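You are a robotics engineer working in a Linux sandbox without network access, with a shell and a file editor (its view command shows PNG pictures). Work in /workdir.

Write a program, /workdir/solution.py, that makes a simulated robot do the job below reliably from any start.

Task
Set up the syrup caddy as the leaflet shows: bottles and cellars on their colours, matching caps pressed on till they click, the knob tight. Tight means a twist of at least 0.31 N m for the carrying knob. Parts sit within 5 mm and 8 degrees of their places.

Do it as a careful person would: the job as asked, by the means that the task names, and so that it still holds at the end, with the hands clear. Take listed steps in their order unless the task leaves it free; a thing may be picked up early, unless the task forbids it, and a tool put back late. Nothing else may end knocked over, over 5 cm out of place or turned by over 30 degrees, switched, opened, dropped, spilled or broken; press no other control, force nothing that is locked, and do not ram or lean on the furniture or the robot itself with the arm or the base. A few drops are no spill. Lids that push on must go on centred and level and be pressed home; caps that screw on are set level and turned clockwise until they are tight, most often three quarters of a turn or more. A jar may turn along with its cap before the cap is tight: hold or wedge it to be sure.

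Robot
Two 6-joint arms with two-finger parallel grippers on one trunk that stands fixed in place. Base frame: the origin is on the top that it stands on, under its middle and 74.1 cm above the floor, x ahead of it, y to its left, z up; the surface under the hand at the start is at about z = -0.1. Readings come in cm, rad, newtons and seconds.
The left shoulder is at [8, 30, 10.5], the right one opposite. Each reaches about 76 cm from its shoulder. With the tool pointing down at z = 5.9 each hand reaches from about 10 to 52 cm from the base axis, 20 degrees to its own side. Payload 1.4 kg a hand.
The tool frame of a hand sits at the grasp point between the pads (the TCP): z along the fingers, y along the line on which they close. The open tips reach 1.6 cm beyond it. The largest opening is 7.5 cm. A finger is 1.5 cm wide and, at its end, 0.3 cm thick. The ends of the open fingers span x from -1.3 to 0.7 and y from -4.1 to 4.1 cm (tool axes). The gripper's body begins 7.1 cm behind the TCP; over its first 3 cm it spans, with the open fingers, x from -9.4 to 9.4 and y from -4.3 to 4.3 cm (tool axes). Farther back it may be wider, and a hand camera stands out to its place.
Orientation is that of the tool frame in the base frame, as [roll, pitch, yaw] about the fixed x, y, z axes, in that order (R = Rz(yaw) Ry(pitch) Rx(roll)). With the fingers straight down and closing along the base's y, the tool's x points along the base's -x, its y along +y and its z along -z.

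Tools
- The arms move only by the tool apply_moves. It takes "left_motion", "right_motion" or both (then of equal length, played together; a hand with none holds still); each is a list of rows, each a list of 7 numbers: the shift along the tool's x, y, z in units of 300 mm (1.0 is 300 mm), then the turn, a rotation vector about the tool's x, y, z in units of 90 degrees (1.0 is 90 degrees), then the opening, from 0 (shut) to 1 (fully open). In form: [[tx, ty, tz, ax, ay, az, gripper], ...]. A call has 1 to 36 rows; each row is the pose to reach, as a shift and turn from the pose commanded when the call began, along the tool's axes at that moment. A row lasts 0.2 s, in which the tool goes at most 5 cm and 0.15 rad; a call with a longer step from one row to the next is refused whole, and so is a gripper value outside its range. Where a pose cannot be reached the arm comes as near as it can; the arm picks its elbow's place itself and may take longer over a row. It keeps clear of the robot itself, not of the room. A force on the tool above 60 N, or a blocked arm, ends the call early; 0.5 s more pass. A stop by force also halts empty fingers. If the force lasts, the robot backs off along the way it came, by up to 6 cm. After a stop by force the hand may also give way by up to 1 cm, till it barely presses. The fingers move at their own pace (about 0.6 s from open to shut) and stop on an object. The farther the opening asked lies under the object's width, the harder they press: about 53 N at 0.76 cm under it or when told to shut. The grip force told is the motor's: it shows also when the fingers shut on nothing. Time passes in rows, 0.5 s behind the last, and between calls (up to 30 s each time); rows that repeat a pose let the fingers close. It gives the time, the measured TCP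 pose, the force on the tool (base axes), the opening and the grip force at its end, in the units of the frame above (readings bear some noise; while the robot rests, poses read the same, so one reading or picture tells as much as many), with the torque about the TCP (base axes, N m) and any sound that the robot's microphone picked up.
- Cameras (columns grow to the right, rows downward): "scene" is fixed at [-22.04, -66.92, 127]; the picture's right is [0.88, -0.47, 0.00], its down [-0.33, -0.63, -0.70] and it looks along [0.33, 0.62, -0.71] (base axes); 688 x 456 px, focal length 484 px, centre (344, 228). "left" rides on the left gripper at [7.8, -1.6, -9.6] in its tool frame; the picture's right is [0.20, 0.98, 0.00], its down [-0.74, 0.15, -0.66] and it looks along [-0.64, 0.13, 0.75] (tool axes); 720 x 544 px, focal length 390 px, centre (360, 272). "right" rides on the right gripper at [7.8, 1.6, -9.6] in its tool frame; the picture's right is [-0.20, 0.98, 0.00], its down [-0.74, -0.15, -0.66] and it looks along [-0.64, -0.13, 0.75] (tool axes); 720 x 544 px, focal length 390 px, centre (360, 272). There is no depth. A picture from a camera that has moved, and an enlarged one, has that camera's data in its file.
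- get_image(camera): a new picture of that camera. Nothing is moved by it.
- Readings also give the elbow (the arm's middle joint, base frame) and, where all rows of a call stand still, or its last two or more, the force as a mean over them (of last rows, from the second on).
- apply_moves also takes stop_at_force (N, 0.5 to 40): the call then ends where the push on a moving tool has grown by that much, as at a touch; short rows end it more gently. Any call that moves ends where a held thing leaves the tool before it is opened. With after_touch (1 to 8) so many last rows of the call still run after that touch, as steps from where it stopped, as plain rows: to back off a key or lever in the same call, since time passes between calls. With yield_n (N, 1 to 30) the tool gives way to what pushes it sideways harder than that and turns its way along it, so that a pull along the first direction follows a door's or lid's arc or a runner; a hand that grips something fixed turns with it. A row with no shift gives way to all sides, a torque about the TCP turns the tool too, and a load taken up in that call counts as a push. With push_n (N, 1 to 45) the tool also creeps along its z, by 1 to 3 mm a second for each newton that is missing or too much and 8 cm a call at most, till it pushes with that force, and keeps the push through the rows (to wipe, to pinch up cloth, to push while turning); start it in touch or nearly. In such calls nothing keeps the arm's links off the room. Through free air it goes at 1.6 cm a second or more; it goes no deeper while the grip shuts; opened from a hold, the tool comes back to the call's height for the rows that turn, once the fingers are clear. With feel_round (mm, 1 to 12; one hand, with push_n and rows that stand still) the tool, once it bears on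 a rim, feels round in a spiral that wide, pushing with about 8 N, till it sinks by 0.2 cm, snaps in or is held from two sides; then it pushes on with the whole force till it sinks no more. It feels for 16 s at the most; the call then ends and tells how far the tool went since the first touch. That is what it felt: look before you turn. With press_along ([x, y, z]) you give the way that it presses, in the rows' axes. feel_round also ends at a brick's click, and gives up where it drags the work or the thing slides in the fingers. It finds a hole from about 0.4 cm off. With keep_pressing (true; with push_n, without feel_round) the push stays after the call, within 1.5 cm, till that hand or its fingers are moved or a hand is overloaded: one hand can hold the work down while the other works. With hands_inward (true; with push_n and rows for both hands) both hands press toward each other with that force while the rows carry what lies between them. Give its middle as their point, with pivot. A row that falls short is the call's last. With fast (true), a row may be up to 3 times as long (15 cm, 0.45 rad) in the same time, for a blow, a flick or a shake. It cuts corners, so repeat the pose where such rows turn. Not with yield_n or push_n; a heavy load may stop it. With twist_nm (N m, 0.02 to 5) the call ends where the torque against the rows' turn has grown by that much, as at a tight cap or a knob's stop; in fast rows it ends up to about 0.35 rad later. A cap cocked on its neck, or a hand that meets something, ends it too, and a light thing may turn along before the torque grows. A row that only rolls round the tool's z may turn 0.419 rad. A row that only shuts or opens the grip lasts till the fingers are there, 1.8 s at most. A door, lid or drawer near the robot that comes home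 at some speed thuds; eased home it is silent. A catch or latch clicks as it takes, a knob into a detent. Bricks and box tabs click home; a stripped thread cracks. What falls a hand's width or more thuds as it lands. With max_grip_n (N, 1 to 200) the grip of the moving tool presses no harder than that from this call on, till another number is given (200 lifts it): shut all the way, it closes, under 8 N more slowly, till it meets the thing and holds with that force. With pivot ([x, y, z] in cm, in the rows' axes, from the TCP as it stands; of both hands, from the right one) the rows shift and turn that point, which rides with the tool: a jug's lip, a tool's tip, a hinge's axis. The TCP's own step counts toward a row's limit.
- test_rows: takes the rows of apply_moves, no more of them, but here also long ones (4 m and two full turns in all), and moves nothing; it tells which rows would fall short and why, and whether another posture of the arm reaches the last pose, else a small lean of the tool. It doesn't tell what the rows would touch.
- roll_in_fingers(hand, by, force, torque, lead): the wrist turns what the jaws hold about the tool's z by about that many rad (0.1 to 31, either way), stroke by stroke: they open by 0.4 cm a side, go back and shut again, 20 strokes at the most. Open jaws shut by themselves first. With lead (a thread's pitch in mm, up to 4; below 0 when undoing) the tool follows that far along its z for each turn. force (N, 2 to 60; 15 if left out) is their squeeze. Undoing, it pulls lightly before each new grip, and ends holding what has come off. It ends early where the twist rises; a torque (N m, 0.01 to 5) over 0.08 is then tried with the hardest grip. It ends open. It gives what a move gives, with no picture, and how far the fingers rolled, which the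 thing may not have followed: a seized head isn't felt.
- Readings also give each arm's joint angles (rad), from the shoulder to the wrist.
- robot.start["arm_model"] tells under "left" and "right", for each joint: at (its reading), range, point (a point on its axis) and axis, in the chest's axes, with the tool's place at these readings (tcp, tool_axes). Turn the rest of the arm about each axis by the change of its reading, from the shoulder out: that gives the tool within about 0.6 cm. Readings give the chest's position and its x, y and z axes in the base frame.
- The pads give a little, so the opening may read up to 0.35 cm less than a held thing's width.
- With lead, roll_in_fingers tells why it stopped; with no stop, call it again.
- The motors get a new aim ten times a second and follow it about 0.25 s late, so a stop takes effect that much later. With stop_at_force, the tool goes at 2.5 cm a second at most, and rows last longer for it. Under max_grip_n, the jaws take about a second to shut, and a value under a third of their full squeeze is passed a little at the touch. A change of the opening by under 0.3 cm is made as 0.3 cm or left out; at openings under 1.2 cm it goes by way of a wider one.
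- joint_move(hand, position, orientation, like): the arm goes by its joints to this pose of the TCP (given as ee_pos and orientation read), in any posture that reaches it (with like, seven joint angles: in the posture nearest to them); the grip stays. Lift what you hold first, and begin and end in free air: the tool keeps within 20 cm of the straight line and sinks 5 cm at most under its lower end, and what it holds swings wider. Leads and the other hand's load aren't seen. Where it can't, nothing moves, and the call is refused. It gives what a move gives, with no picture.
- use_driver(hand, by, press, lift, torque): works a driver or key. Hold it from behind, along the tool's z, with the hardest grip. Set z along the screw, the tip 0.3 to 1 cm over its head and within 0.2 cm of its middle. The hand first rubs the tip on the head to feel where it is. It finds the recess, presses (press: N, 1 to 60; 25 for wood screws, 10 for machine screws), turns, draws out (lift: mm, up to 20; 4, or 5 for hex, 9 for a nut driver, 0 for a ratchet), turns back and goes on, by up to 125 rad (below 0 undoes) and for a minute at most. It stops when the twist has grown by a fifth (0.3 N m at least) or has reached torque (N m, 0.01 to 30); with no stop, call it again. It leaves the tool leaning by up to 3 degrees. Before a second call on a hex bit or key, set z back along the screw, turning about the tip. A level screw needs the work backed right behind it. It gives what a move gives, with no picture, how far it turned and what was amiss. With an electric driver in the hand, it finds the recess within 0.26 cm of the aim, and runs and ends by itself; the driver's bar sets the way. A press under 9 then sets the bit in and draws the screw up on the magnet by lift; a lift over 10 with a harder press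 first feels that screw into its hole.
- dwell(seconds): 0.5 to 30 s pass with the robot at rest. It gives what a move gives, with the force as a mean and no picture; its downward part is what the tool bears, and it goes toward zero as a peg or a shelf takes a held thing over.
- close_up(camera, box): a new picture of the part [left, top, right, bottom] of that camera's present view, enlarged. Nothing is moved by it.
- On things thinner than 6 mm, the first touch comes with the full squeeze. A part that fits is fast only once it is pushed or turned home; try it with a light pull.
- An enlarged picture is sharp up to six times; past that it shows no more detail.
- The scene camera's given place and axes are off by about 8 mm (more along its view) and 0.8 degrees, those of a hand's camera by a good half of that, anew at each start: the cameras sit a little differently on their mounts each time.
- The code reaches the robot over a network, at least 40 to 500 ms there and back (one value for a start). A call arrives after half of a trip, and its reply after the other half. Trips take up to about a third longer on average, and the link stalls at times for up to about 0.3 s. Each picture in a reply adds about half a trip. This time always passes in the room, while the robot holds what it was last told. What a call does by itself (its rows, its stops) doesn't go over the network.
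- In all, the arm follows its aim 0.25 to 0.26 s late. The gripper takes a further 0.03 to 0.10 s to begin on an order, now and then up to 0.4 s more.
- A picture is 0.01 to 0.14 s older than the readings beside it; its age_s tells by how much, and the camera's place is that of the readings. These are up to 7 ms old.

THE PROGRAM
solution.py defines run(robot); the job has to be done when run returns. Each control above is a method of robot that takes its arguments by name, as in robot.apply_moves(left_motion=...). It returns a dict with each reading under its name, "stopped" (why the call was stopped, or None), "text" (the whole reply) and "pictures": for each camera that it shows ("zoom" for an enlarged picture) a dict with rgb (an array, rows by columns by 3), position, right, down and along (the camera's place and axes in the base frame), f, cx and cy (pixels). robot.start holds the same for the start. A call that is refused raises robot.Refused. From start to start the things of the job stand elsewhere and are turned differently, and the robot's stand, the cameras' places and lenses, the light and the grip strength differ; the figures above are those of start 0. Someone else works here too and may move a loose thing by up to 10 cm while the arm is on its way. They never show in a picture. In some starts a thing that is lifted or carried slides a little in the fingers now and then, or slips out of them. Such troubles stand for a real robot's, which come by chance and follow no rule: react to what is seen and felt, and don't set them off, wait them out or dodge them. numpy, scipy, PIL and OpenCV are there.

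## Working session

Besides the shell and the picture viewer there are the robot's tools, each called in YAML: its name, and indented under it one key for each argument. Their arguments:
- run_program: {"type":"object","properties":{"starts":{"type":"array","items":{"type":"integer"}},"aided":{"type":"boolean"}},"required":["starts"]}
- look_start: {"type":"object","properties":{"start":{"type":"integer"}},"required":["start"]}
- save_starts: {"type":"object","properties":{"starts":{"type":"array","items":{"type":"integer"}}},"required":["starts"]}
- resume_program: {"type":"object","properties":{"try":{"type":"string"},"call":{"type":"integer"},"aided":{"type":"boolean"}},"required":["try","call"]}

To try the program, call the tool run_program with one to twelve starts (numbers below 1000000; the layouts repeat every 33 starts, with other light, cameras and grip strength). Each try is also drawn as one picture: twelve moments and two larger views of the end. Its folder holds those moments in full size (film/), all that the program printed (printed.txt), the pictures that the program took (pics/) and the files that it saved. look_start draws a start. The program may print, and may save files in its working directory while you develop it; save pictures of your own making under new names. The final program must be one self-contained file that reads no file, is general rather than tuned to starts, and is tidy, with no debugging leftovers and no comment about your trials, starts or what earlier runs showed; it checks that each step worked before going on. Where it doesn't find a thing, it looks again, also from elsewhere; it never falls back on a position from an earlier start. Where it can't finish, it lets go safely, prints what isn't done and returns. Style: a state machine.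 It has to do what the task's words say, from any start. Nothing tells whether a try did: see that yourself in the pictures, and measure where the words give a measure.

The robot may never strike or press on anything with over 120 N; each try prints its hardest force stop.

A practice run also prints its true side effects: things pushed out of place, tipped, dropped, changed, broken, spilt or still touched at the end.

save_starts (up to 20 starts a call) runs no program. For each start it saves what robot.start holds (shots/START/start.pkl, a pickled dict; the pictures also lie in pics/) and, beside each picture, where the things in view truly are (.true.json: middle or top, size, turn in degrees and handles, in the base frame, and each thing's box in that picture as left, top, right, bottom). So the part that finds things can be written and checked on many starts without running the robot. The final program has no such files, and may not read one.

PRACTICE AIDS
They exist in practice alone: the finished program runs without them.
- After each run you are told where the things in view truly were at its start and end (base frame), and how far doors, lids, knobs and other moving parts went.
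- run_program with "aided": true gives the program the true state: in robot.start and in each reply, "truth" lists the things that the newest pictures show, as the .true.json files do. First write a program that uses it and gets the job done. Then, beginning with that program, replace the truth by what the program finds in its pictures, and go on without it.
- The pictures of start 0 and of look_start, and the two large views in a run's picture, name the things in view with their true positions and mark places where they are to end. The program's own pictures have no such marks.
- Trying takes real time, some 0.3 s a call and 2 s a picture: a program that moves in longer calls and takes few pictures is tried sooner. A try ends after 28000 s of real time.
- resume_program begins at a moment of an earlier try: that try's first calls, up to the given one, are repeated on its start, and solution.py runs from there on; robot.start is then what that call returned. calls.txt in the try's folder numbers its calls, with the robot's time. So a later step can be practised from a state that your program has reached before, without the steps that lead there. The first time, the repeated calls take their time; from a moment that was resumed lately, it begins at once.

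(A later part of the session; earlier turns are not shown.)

View /workdir/pics/m.png

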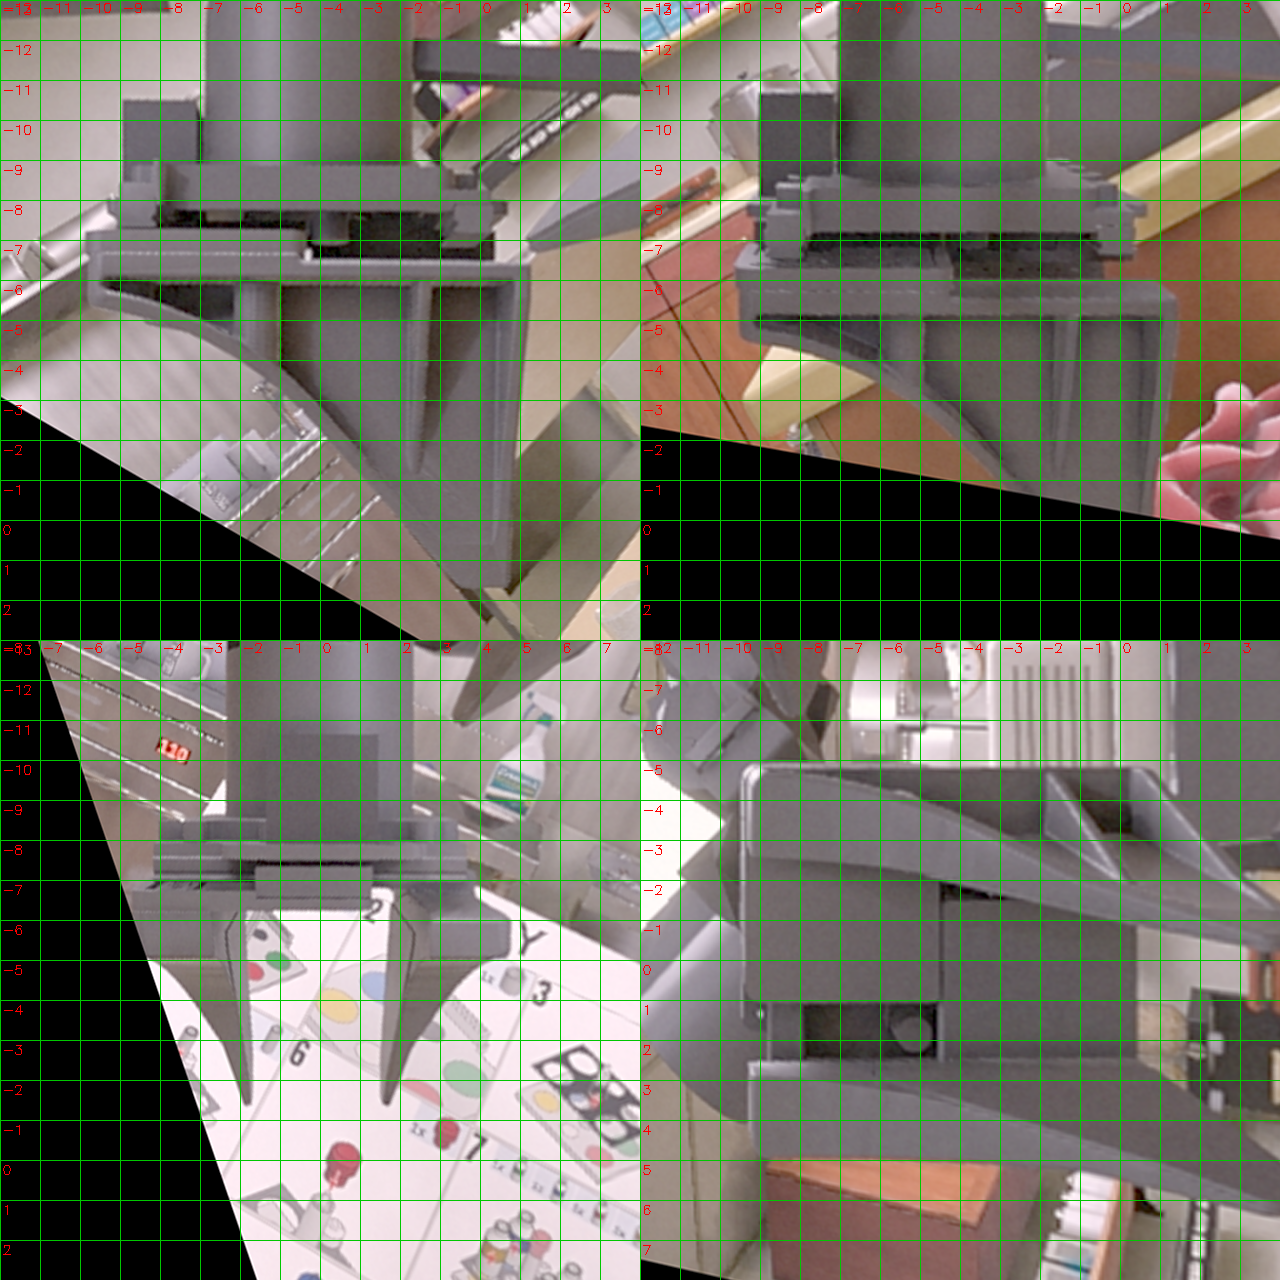

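```bash
cd /workdir/dev; cp -r /workdir/dev /tmp/dev_backup_3; cat ed.py; cat t4.py; cat summ.py; grep -h "\] check" ../runs/021_start{2,4,5,9,10,11,13,15}/trace.txt | awk '{print $3,$4}' | tr -d '(),' | sort -k2 -n | head -20 | tr '\n' ';'
```

```text
import os
def sub(p,*pairs):
    p=os.path.join('/workdir/dev',p); s=open(p).read()
    for a,b in zip(pairs[::2],pairs[1::2]):
        assert s.count(a)==1,(s.count(a),a)
        s=s.replace(a,b)
    open(p,'w').write(s)
def between(p,a,b,new):
    p=os.path.join('/workdir/dev',p); s=open(p).read(); i=s.index(a); j=s.index(b,i) if b else len(s)
    open(p,'w').write(s[:i]+new+s[j:])
from mock import *
import sys
builtins.trace=lambda *a: None
for n in map(int,sys.argv[1:]):
    r=Mock(n); j=Job(r); j.begin(); oracle(j,n); P=j.planner; P.fence(); out=[]; t0=time.time(); tr=0
    for st in STEPS:
        t=j.scene.things[st.name]; seat=j.scene.things[st.mate].pose@st.seat; tag=''.join(w[:2] for w in st.name.split())
        while t.mark:
            try: g=P.plan(st,t)
            except Trouble: out.append(tag+':NONE'); break
            a=g.arm; w=g.note.split(); s='%s:%s%s%s/%.1f'%(tag,a.hand[0].upper(),"'"*int(w[2]),w[6],-g.score)+('s%.0f'%g.slide if g.slide else '')+('RELAY' if g.relay is not None else '')
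            t1=time.time()
            try:
                P.park([b for b in j.arms if b is not a][0]); a.opening=g.width+SLACK; r.r[a.hand+'_gripper_width']=a.opening; a.reply=r.reply()
                T=t.pose@g.taking; P.travel(a,a.line(T,g.clear,0)[0]); a.move(a.line(T,g.clear,0),1); r.held[a.hand]=g.width; a.shut(20); a.load,a.load_pose,t.mark,t.held=t,inverse(g.taking),None,True
                a.rise(11); T=(seat if g.relay is None else g.relay)@g.setting; L=a.line(T,st.mouth+HOVER,g.slide); P.travel(a,L[0]); a.move(L,1)
                r.held[a.hand]=0; a.open(g.width+SLACK); a.rise(max(g.clear,st.mouth-g.slide if st.slide else 0))
            except Trouble as e: s+='!!%s'%(a.load is not None); a.load=None; r.held[a.hand]=0; a.rise(10)
            tr+=time.time()-t1
            if g.score<-1.3 or '!!' in s: out.append(s)
            if g.relay is None: break
            t.rests_at(g.relay,.1,1)
        t.rests_at(seat,.1,1); t.placed=True
    print(n,'%.0fs/%.0fs'%(time.time()-t0,tr),' '.join(out),flush=True)
"""summ.py RUN : per-start digest of a batch"""
import sys,glob,re
for d in sorted(glob.glob('/workdir/runs/%03d_start*'%int(sys.argv[1])),key=lambda d:int(d.split('start')[-1])):
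    L=[re.sub(r'  +',' ',l.rstrip()).replace('np.float64','').replace('array','') for l in open(d+'/trace.txt')]
    step=None; pecks={}; press={}; tight=[]; out=[]
    for l in L:
        m=re.search(r'===== (\w+) (.*)',l)
        if m: step=''.join(w[:2] for w in m.group(2).split())
        if '] peck' in l: pecks[step]=pecks.get(step,0)+1
        if '] press' in l: press.setdefault(step,[]).append(l.split()[2])
        if '] tighten' in l: tight.append(l.split()[3][1:] if l.split()[3][0]=='0' else '-')
        if 'TROUBLE' in l or 'Error' in l or ('heard' in l and 'snap' not in l): out.append('    '+step+' '+l[:190])
    print(d.split('/')[-1],L[-1].split()[0],'pecks',{k:v for k,v in pecks.items() if v>1},'press',[v[-1]+'*'*(len(v)>5) for v in press.values()],'tight',' '.join(tight[-16:]))
    n=int(sys.argv[2]) if len(sys.argv)>2 else 6
    for l in out[:n]: print(l)
    if len(out)>n: print('    ... %d more'%(len(out)-n))
57 0.47368421052631576;62 0.5;51 0.5294117647058824;76 0.5526315789473685;54 0.5555555555555556;53 0.6037735849056604;52 0.6153846153846154;63 0.6349206349206349;83 0.6385542168674698;51 0.6470588235294118;44 0.6590909090909091;47 0.6595744680851063;100 0.6666666666666666;102 0.6753812636165577;93 0.6774193548387096;100 0.6777777777777777;87 0.6781609195402298;54 0.6851851851851852;102 0.6862745098039216;56 0.6964285714285714;
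```

```bash
cd /workdir/dev; wc -l *.py; cat p0_geom.py p1_shapes.py
```

```text
    32 build.py
     8 common.py
    72 devtools.py
    10 ed.py
    51 mock.py
    13 mont.py
   166 p0_geom.py
   270 p1_shapes.py
   178 p2_vision.py
   191 p3_calib.py
   328 p4_scene.py
   131 p5_arm.py
   317 p6_plan.py
   445 p7_job.py
     9 rt.py
    64 shapecal.py
     8 show.py
    16 summ.py
    10 t1.py
    13 t10.py
    20 t2.py
    26 t3.py
    24 t4.py
    18 t5.py
     9 t6.py
     8 t7.py
     7 t8.py
    15 t9.py
    23 x1.py
    25 x2.py
    28 x3.py
    15 x4.py
  2550 total
import collections
import functools
import itertools

import cv2
import numpy as np
from scipy import ndimage
from scipy.sparse.csgraph import dijkstra
from scipy.spatial import ConvexHull
from scipy.spatial.transform import Rotation

# Lengths are in cm, angles in rad; poses are 4 x 4 matrices.
DEG = np.pi / 180
UP = np.array([0.0, 0.0, 1.0])
HANDS = ("left", "right")
JOINT_LEVERS = np.array([35, 35, 35, 25, 25, 25])    # about how far the hand goes per rad of each joint


# ---------------------------------------------------------------- geometry

def unit(v):
    v = np.asarray(v, float)
    return v / np.maximum(np.linalg.norm(v, axis=-1, keepdims=True), 1e-12)


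def wrap(angle, period=2 * np.pi):
    return (angle + period / 2) % period - period / 2


def shift(x=0.0, y=0.0, z=0.0):
    """A pure translation; the arguments may be arrays."""
    xyz = np.stack(np.broadcast_arrays(x, y, z), -1)
    T = np.broadcast_to(np.eye(4), xyz.shape[:-1] + (4, 4)).copy()
    T[..., :3, 3] = xyz
    return T


def turn(axis, angle):
    """A pure rotation about the x (0), y (1) or z (2) axis; the angle may be an array."""
    c, s = np.cos(angle), np.sin(angle)
    T = np.broadcast_to(np.eye(4), np.shape(c) + (4, 4)).copy()
    i, j = (axis + 1) % 3, (axis + 2) % 3
    T[..., i, i], T[..., j, j], T[..., i, j], T[..., j, i] = c, c, -s, s
    return T


def from_vector(v):
    """The poses with translation v[:3] and rotation vector v[3:]."""
    v = np.array(v, float)
    T = shift(v[..., 0], v[..., 1], v[..., 2])
    T[..., :3, :3] = Rotation.from_rotvec(v[..., 3:6]).as_matrix()
    return T


def to_vector(T):
    return np.concatenate([T[..., :3, 3], Rotation.from_matrix(T[..., :3, :3]).as_rotvec()], -1)


def small_vector(T):
    """A quicker to_vector for poses that turn only a little."""
    return np.concatenate([T[..., :3, 3], (T[..., (2, 0, 1), (1, 2, 0)] - T[..., (1, 2, 0), (2, 0, 1)]) / 2], -1)


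def inverse(T):
    out = np.array(T)
    out[..., :3, :3] = np.swapaxes(T[..., :3, :3], -1, -2)
    out[..., :3, 3] = -np.einsum("...ij,...j->...i", out[..., :3, :3], T[..., :3, 3])
    return out


def apply(T, points):
    points = np.asarray(points, float)
    if points.ndim == 1:
        return T[..., :3, :3] @ points + T[..., :3, 3]
    return points @ np.swapaxes(T[..., :3, :3], -1, -2) + T[..., None, :3, 3]


def adjoint(T):
    """Carries a small motion (shift, turn) from the frame T into its parent frame."""
    (x, y, z), out = T[:3, 3], np.zeros((6, 6))
    out[:3, :3] = out[3:, 3:] = T[:3, :3]
    out[:3, 3:] = np.array([[0, -z, y], [z, 0, -x], [-y, x, 0]]) @ T[:3, :3]
    return out


def spread(shifts, turns_in_degrees):
    """The covariance of a pose that is uncertain by so much along and about its axes."""
    return np.diag(np.r_[np.broadcast_to(shifts, 3), np.broadcast_to(turns_in_degrees, 3) * DEG] ** 2)


def lean_of(T):
    return np.arccos(np.clip(T[2, 2], -1, 1))


def yaw_of(T):
    return np.arctan2(T[1, 0], T[0, 0])


def upright(T, z):
    """The pose stood upright at this height."""
    return shift(T[0, 3], T[1, 3], z) @ turn(2, yaw_of(T))


def hand_turn(yaw, tilt):
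    """Fingers down, swung forward by tilt towards the heading yaw; they close level."""
    return turn(2, yaw) @ turn(1, np.pi - np.asarray(tilt))


def read_pose(reply, hand):
    T = shift(*reply[hand + "_ee_pos"])
    T[:3, :3] = Rotation.from_euler("xyz", reply[hand + "_orientation"]).as_matrix()
    return T


# -------------------------------------------------------------- kinematics

class Chain:
    """One arm: base yaw, shoulder, elbow, wrist pitch, wrist yaw and roll."""

    def __init__(self, start, hand):
        model = start["arm_model"][hand]
        at, point = np.array(model["at"]), np.array(model["point"]) + start["chest position"]
        axes = np.array(model["tool_axes"])
        tcp = np.array(model["tcp"]) + start["chest position"]
        self.foot = np.r_[point[0, :2], 0.0]
        self.shoulder = np.array([np.linalg.norm(point[1, :2] - point[0, :2]), 0.0, point[1, 2]])
        self.upper = np.linalg.norm(point[3] - point[1])
        self.fore = np.linalg.norm(point[4] - point[3])
        self.bend = np.arccos(unit(point[3] - point[1]) @ unit(point[4] - point[3])) - at[3]
        self.wrist = (point[5] - point[4]) @ axes[2]
        self.tool = np.array([(tcp - point[6]) @ axes[0], 0.0, (tcp - point[5]) @ axes[2]])
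        span = np.array(model["range"])
        self.high = np.array([2.4, span[1, 1], span[3, 1], span[4, 1], np.ptp(span[5]) / 2, span[6, 1]])
        self.low = np.array([-2.4, span[1, 0], 0.2 - self.bend, span[4, 0], -self.high[4], span[6, 0]])

    def frames(self, q):
        """The frames at the shoulder, elbow, wrist pitch, wrist centre and tool."""
        q = np.moveaxis(np.asarray(q, float), -1, 0)
        shoulder = shift(*self.foot) @ turn(2, q[0]) @ shift(*self.shoulder) @ turn(1, q[1])
        elbow = shoulder @ shift(z=self.upper) @ turn(1, q[2] + self.bend)
        pitch = elbow @ shift(z=self.fore) @ turn(1, q[3] - self.bend)
        centre = pitch @ shift(z=self.wrist) @ turn(0, q[4])
        return shoulder, elbow, pitch, centre, centre @ turn(2, q[5]) @ shift(*self.tool)

    def forward(self, q):
        return self.frames(q)[-1]

    def solve(self, T):
        """The joints for tool poses; out of reach gives an elbow angle below its limit."""
        centre = apply(T, -self.tool) - self.foot
        yaw = np.arctan2(centre[..., 1], centre[..., 0])
        R = (turn(2, -yaw) @ T)[..., :3, :3]
        pitch = np.arctan2(R[..., 0, 2], R[..., 2, 2]) % (2 * np.pi)
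        side = -np.arcsin(np.clip(R[..., 1, 2], -1, 1))
        roll = np.arctan2(R[..., 1, 0], R[..., 1, 1])
        x = np.hypot(centre[..., 0], centre[..., 1]) - self.shoulder[0] - self.wrist * np.sin(pitch)
        z = centre[..., 2] - self.shoulder[2] - self.wrist * np.cos(pitch)
        cosine = (x * x + z * z - self.upper ** 2 - self.fore ** 2) / (2 * self.upper * self.fore)
        fold = np.arccos(np.clip(cosine, -1, 1))
        lift = np.arctan2(x, z) - np.arctan2(self.fore * np.sin(fold), self.upper + self.fore * np.cos(fold))
        elbow = fold - self.bend - np.maximum(cosine - 1, 0)
        return np.stack([yaw, lift, elbow, pitch - lift - fold + self.bend, side, roll], -1)

    def room(self, q):
        """How far the joints are from their nearest limit."""
        return np.minimum(q - self.low, self.high - q).min(-1)
from p0_geom import *  # DEV


# ------------------------------------------------------------------ shapes

# How the colour changes across an edge, from outside a painted face to inside it.
TINT = {None: (0, 0, 0), "red": (0.9, -0.7, -0.3), "green": (-1.0, 0.8, 0.2), "blue": (-0.7, -0.3, 1.0),
        "yellow": (0.55, 0.45, -1.0), "black": (-0.58, -0.58, -0.58), "white": (0.58, 0.58, 0.58)}
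# Hue, its tolerance and the least saturation of the paints.
PAINT = {"red": (358, 17, 0.4), "yellow": (48, 13, 0.5), "green": (143, 35, 0.22), "blue": (222, 20, 0.3)}

# The caddy's frame is at the foot of its post, on top of its base; its slot lies towards +y.
BASE_HEIGHT = 1.2
POST_TOP, POST_SHOULDER = 13.3, 11.8
SLOT_Y, SLOT_TOP = 7.7, 1.35
SPOTS = {"green": (6.0, 3.1), "blue": (-6.0, 3.1), "red": (6.0, -3.1), "yellow": (-6.0, -3.1),
         "black": (0.0, 4.0), "white": (0.0, -4.0)}
SHORT_SPACER, LONG_SPACER, PLATE_HUB, PLATE_THICKNESS, BOTTLE_HEIGHT = 2.6, 6.1, 3.2, 0.4, 9.6
KNOB_SEAT, CAP_SEAT = SHORT_SPACER + PLATE_HUB + LONG_SPACER, 8.4
THREAD_PITCH, TIGHT = 0.125, 0.31    # cm per turn of the knob; N m
TRAY_FLOOR, TRAY_RIBS, TRAY_RIMS = 0.4, 1.3, (1.1, 1.6)


def circle(n):
    angle = (np.arange(n) + 0.5) * 2 * np.pi / n
    return np.stack([np.cos(angle), np.sin(angle), np.zeros(n)], 1)


class Solid:
    """A convex body; round holes along z let the sight through."""

    def __init__(self, corners, holes=()):
        self.corners, self.holes = np.array(corners, float), holes
        self.hull = ConvexHull(self.corners)
        self.planes = np.unique(self.hull.equations.round(4), axis=0)

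    @classmethod
    def box(cls, xs, ys, zs, holes=()):
        return cls(list(itertools.product(xs, ys, zs)), holes)

    @classmethod
    def lathe(cls, *profile):
        return cls(np.vstack([circle(12) * r * 1.02 + UP * z for r, z in profile]))

    def distance(self, points):
        return (points @ self.planes[:, :3].T + self.planes[:, 3]).max(-1)

    def hides(self, eye, points, grow):
        """Whether the body, grown by so much, lies between the eye and each point."""
        start = points @ self.planes[:, :3].T + self.planes[:, 3] - grow
        rate = (eye - points) @ self.planes[:, :3].T
        cross = -start / np.where(np.abs(rate) < 1e-9, 1e-9, rate)
        enter = np.where(rate < -1e-9, cross, 0.0).max(1)
        leave = np.where(rate >= -1e-9, cross, 1.0).min(1)
        hidden = enter < leave
        for x, y, radius in self.holes:
            ends = [points + t[:, None] * (eye - points) for t in (enter, np.maximum(enter, leave))]
            hidden &= np.maximum(*[np.hypot(p[:, 0] - x, p[:, 1] - y) for p in ends]) > radius - grow
        return hidden

    def skin(self, spacing):
        """The corners, and points about so far apart over the surface."""
        points = []
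        for a, b, c in self.corners[self.hull.simplices]:
            n = int(2 * max(np.linalg.norm(side) for side in (b - a, c - a, c - b)) / spacing) + 1
            points += [a + (b - a) * i / n + (c - a) * j / n for i in range(n + 1) for j in range(n + 1 - i)]
        points = np.array(points)
        cells = np.round(points / spacing)
        order = np.argsort(np.linalg.norm(points / spacing - cells, axis=1))
        return np.vstack([self.corners, points[order][np.unique(cells[order], axis=0, return_index=True)[1]]])


class Shape:
    """What a thing looks like (its edges and painted faces) and the room it takes."""

    def __init__(self, *solids, symmetry=0.0, crisp=1.0):
        self.solids = solids
        self.symmetry = symmetry    # the turn after which it looks the same again; 0 if it is round
        self.crisp = crisp          # the share of its edges that shows at best
        self.corners = np.vstack([solid.corners for solid in solids])
        self.low, self.high = self.corners.min(0), self.corners.max(0)
        self.middle = (self.low + self.high) / 2
        self.reach = np.linalg.norm(self.corners - self.middle, axis=1).max()
        self.edges, self.flanks, self.faces, self.clues = [], [], [], []

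    def add_edge(self, points, along, outward, tint, facing):
        """An edge; facing 1 or -1 keeps only its near or its far part."""
        size = np.ones((len(points), 1))
        self.edges.append(np.hstack([points, along * size, outward * size, TINT[tint] * size, facing * size]))
        return self

    def ring(self, r, z, tint=None, at=(0, 0), outward=(1, 0), facing=0, n=36, clue=False):
        radial = circle(n)
        if clue:
            self.clue(None, r, z, at)
        return self.add_edge(np.r_[at, z] + r * radial, np.cross(UP, radial),
                             outward[0] * radial + outward[1] * UP, tint, facing)

    def line(self, a, b, outward, tint=None, facing=0, n=8):
        steps, along = (np.arange(n)[:, None] + 1.0) / (n + 1), np.subtract(b, a)
        return self.add_edge(a + steps * along, unit(along), unit(outward), tint, facing)

    def frame(self, half_x, half_y, z, tint=None, y=0.0, n=(8, 8)):
        for s in (-1, 1):
            self.line((-half_x, y + s * half_y, z), (half_x, y + s * half_y, z), (0, s, 0), tint, n=n[0])
            self.line((s * half_x, y - half_y, z), (s * half_x, y + half_y, z), (s, 0, 0), tint, n=n[1])
        return self

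    def flank(self, r0, z0, r1, z1, tint=None, n=6):
        """The two outlines of a cone or cylinder."""
        steps = (np.arange(n) + 0.5) / n
        self.flanks.append((r0 + steps * (r1 - r0), z0 + steps * (z1 - z0), (r1 - r0) / (z1 - z0), tint))
        return self

    def face(self, paint, r, z, at=(0, 0), side=False):
        self.faces.append((paint, np.r_[at, z] + r * circle(16), circle(16) if side else UP))
        return self

    def clue(self, paint, r, z, at=(0, 0)):
        """What to search the table for: a level ring or, with a paint, the near side of a band."""
        self.clues.append(((paint, r, z), np.r_[at, 0.0]))
        return self

    def outline(self, eye):
        """Points on the edges as seen from the eye, with their direction, outward normal and tint."""
        rows = np.vstack(self.edges)
        level = np.cross(rows[:, 3:6], UP)
        level *= np.where((level * rows[:, 6:9]).sum(1) < -1e-6, -1, 1)[:, None]
        rows = [rows[rows[:, 12] * ((eye - rows[:, :3]) * level).sum(1) >= 0, :12]]
        away, bearing = np.hypot(eye[0], eye[1]), np.arctan2(eye[1], eye[0])
        for r, z, slope, tint in self.flanks:
            cosine = (r[0] + slope * (eye[2] - z[0])) / max(away, 1e-6)
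            for side in (-1, 1) if abs(cosine) < 0.9 else ():
                radial = turn(2, bearing + side * np.arccos(cosine))[:3, 0]
                rest = np.r_[unit(slope * radial + UP), unit(radial - slope * UP), TINT[tint]]
                rows.append(np.hstack([np.outer(r, radial) + np.outer(z, UP), np.tile(rest, (len(r), 1))]))
        return np.vstack(rows)

    def hides(self, eye, points, grow):
        rays, to_middle = unit(points - eye), self.middle - eye
        close = to_middle @ to_middle - (rays @ to_middle) ** 2 < (self.reach + 0.5) ** 2
        hidden = np.zeros(len(points), bool)
        if close.any():
            hidden[close] = np.any([solid.hides(eye, points[close], grow) for solid in self.solids], 0)
        return hidden

    def distance(self, points):
        return np.min([solid.distance(points) for solid in self.solids], 0)

    @functools.lru_cache(maxsize=None)
    def skin(self, spacing=1.1):
        points = np.vstack([solid.skin(spacing) for solid in self.solids])
        return points[self.distance(points) > -0.05]


class Group(Shape):
    """Several shapes that move as one; the members are (shape, pose in the group) pairs."""

    def __init__(self, members):
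        super().__init__(Solid(np.vstack([apply(pose, shape.corners) for shape, pose in members])),
                         symmetry=2 * np.pi, crisp=0.9)
        self.members = members

    def outline(self, eye):
        parts = []
        for shape, pose in self.members:
            points, along, outward, tint = np.hsplit(shape.outline(apply(inverse(pose), eye)), 4)
            parts.append(np.hstack([apply(pose, points), along @ pose[:3, :3].T, outward @ pose[:3, :3].T, tint]))
        return np.vstack(parts)

    def hides(self, eye, points, grow):
        return np.any([shape.hides(apply(inverse(pose), eye), apply(inverse(pose), points), grow)
                       for shape, pose in self.members], 0)


def caddy_shape():
    shape = Shape(Solid.box((-9.5, 9.5), (-6.7, 6.7), (-BASE_HEIGHT, 0)),
                  Solid.box((-0.6, 0.6), (-0.6, 0.6), (0, POST_SHOULDER)),
                  Solid.lathe((0.39, POST_SHOULDER), (0.39, POST_TOP)),
                  Solid.box((-3.4, 3.4), (SLOT_Y - 0.54, SLOT_Y + 0.54), (-BASE_HEIGHT, SLOT_TOP)),
                  symmetry=2 * np.pi)
    for colour, at in SPOTS.items():
        shape.ring(2.183 if colour in PAINT else 1.44, 0, colour, at, n=40 if colour in PAINT else 24)
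        if colour in PAINT:
            shape.face(colour, 1.5, 0, at).clue(colour, 0, 0, at)
    for x, y in itertools.product((-0.58, 0.58), repeat=2):
        shape.line((x, y, 5), (x, y, POST_SHOULDER), (x, y, 0), n=6)
    shape.frame(3.12, 0.28, SLOT_TOP, "black", SLOT_Y, (16, 4)).frame(3.39, 0.535, SLOT_TOP, None, SLOT_Y, (16, 5))
    return shape.flank(0.38, POST_SHOULDER + 0.1, 0.38, POST_TOP - 0.2, n=3)


def spacer_shape(height):
    shape = Shape(Solid.lathe((1.29, 0), (1.29, height - 0.05)))
    shape.ring(1.265, height, "white", clue=True).ring(0.91, height - 0.09, "black", clue=True)
    return shape.flank(1.3, 0.1, 1.3, height - 0.1, n=int(2 * height) + 1).ring(1.3, 0.03, facing=1)


def plate_shape():
    holes = [(*at, 2.43 if colour in PAINT else 1.63) for colour, at in SPOTS.items()]
    shape = Shape(Solid.box((-9.2, 9.2), (-6.3, 6.3), (0, PLATE_THICKNESS), holes),
                  Solid.lathe((1.3, PLATE_THICKNESS), (1.3, PLATE_HUB)), symmetry=np.pi)
    for x, y, r in holes:
        shape.ring(r, PLATE_THICKNESS, at=(x, y), n=32 if r > 2 else 24, clue=True)
    shape.frame(9.2, 6.3, PLATE_THICKNESS, n=(20, 14))
    return shape.frame(0.62, 0.62, PLATE_HUB, "black", n=(4, 4)).ring(1.3, PLATE_HUB, n=16)


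def cellar_shape():
    shape = Shape(Solid.lathe((1.5, 0), (1.5, 5.55)), Solid.lathe((1.35, 5.55), (1.35, 6.76), (0.8, 7.37)), crisp=0.8)
    shape.ring(0.8, 7.37, n=24, clue=True).ring(1.35, 6.76, clue=True).ring(1.35, 5.55, facing=1)
    shape.ring(1.5, 5.55, clue=True).flank(1.35, 5.6, 1.35, 6.7, n=3)
    return shape.flank(1.5, 0.2, 1.5, 5.4, n=12).ring(1.5, 0.03, facing=1, n=24)


def knob_shape():
    shape = Shape(Solid.lathe((1.3, 0), (1.3, 1.87)), Solid.lathe((1.8, 1.87), (1.8, 3.38), (1.3, 3.88)))
    shape.ring(1.3, 3.88, clue=True).ring(1.8, 3.38, facing=1).ring(1.8, 3.38, "red", facing=-1, clue=True)
    shape.ring(1.8, 1.87, facing=1).ring(1.3, 0, "red", facing=1)
    shape.flank(1.8, 1.87, 1.8, 3.38, "red").flank(1.3, 0, 1.3, 1.8, "red").flank(1.8, 3.38, 1.3, 3.88, "red", n=2)
    return shape.face("red", 1.57, 3.66).face("red", 1.85, 2.6, side=True).clue("red", 0, 3.0)


def bottle_shape(colour):
    shape = Shape(Solid.lathe((2.3, 0), (2.3, 6.8), (1.45, 8.1)), Solid.lathe((1.45, 8.1), (1.45, 9.55)), crisp=0.9)
    shape.ring(2.34, 6.61, colour, outward=(0.01, 1), facing=1, n=56)
    shape.ring(2.34, 3.5, colour, outward=(0.01, -1), facing=1, n=56).flank(2.34, 3.5, 2.34, 6.6, colour, n=4)
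    shape.ring(1.455, 9.57, clue=True, n=24).ring(1.15, 9.57, n=16).flank(1.455, 8.2, 1.455, 9.3, n=3)
    for z in (3.85, 6.25):
        shape.face(colour, 2.36, z, side=True).clue(colour, 2.34, z)
    return shape


def cap_shape(colour):
    shape = Shape(Solid.lathe((1.9, 0), (1.9, 1.56), (0.57, 1.96)), Solid.lathe((0.57, 1.96), (0.3, 3.28)))
    shape.ring(1.9, 1.56, facing=1, n=48).ring(1.9, 1.56, colour, facing=-1, n=48, clue=True)
    shape.ring(1.9, 0, colour, facing=1, n=48).ring(0.3, 3.28, n=12)
    shape.flank(1.925, 0.1, 1.925, 1.5, colour, n=4).flank(0.57, 1.96, 0.3, 3.28, n=4)
    return shape.face(colour, 1.4, 1.75).face(colour, 1.96, 0.8, side=True).clue(colour, 0, 1.3)


def sign_shape():
    shape = Shape(Solid.box((-3, 3), (-0.2, 0.2), (0, 7.5)), symmetry=np.pi)
    for s in (-1, 1):
        y = 0.2 * s
        shape.line((-3, y, 7.5), (3, y, 7.5), (0, s, 0), "white", n=14)
        shape.line((2.98 * s, -0.2, 7.5), (2.98 * s, 0.2, 7.5), (s, 0, 0), n=3)
        shape.line((2.98 * s, -0.2, 0), (2.98 * s, 0.2, 0), (s, 0, 0), facing=1, n=3)
        shape.line((-3, y, 6.5), (3, y, 6.5), (0, 0.01 * s, 1), "white", facing=1, n=14)
        for x in (-2.98, 2.98):
            shape.line((x, y, 1.2), (x, y, 6.4), (x, 0, 0), n=11)
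        shape.faces.append(("red", np.linspace((-2.5, 1.1 * y, 7), (2.5, 1.1 * y, 7), 8), np.array([0, s, 0])))
    for x in np.linspace(-2.6, 2.6, 7):
        shape.clue("white", 0.01, 7.5, (x, 0))
    return shape


# A finger's sections in the tool frame: z, its front and back along x, and its thickness.
FINGER = ((1.6, 0.5, -0.75, 0.27), (-1.35, 0.72, -3.0, 0.75), (-5.4, 0.9, -6.2, 2.45), (-7.5, 0.9, -9.5, 2.6))
FULL_OPENING = 7.5
PAD = np.array([-0.25, 0.0, 0.8])   # the point between the pads where things are held


@functools.lru_cache(maxsize=None)
def hand_shape(opening):
    """The gripper's body and its fingers."""
    solids = [Solid.box((-9.4, 1.2), (-4.3, 4.3), (-9.0, -6.2))]
    for side, sections in itertools.product((-1, 1), zip(FINGER, FINGER[1:])):
        solids.append(Solid([(x, side * (opening / 2 + y), z) for z, front, back, thick in sections
                             for x in (front, back) for y in (0, thick)]))
    return Shape(*solids)
```

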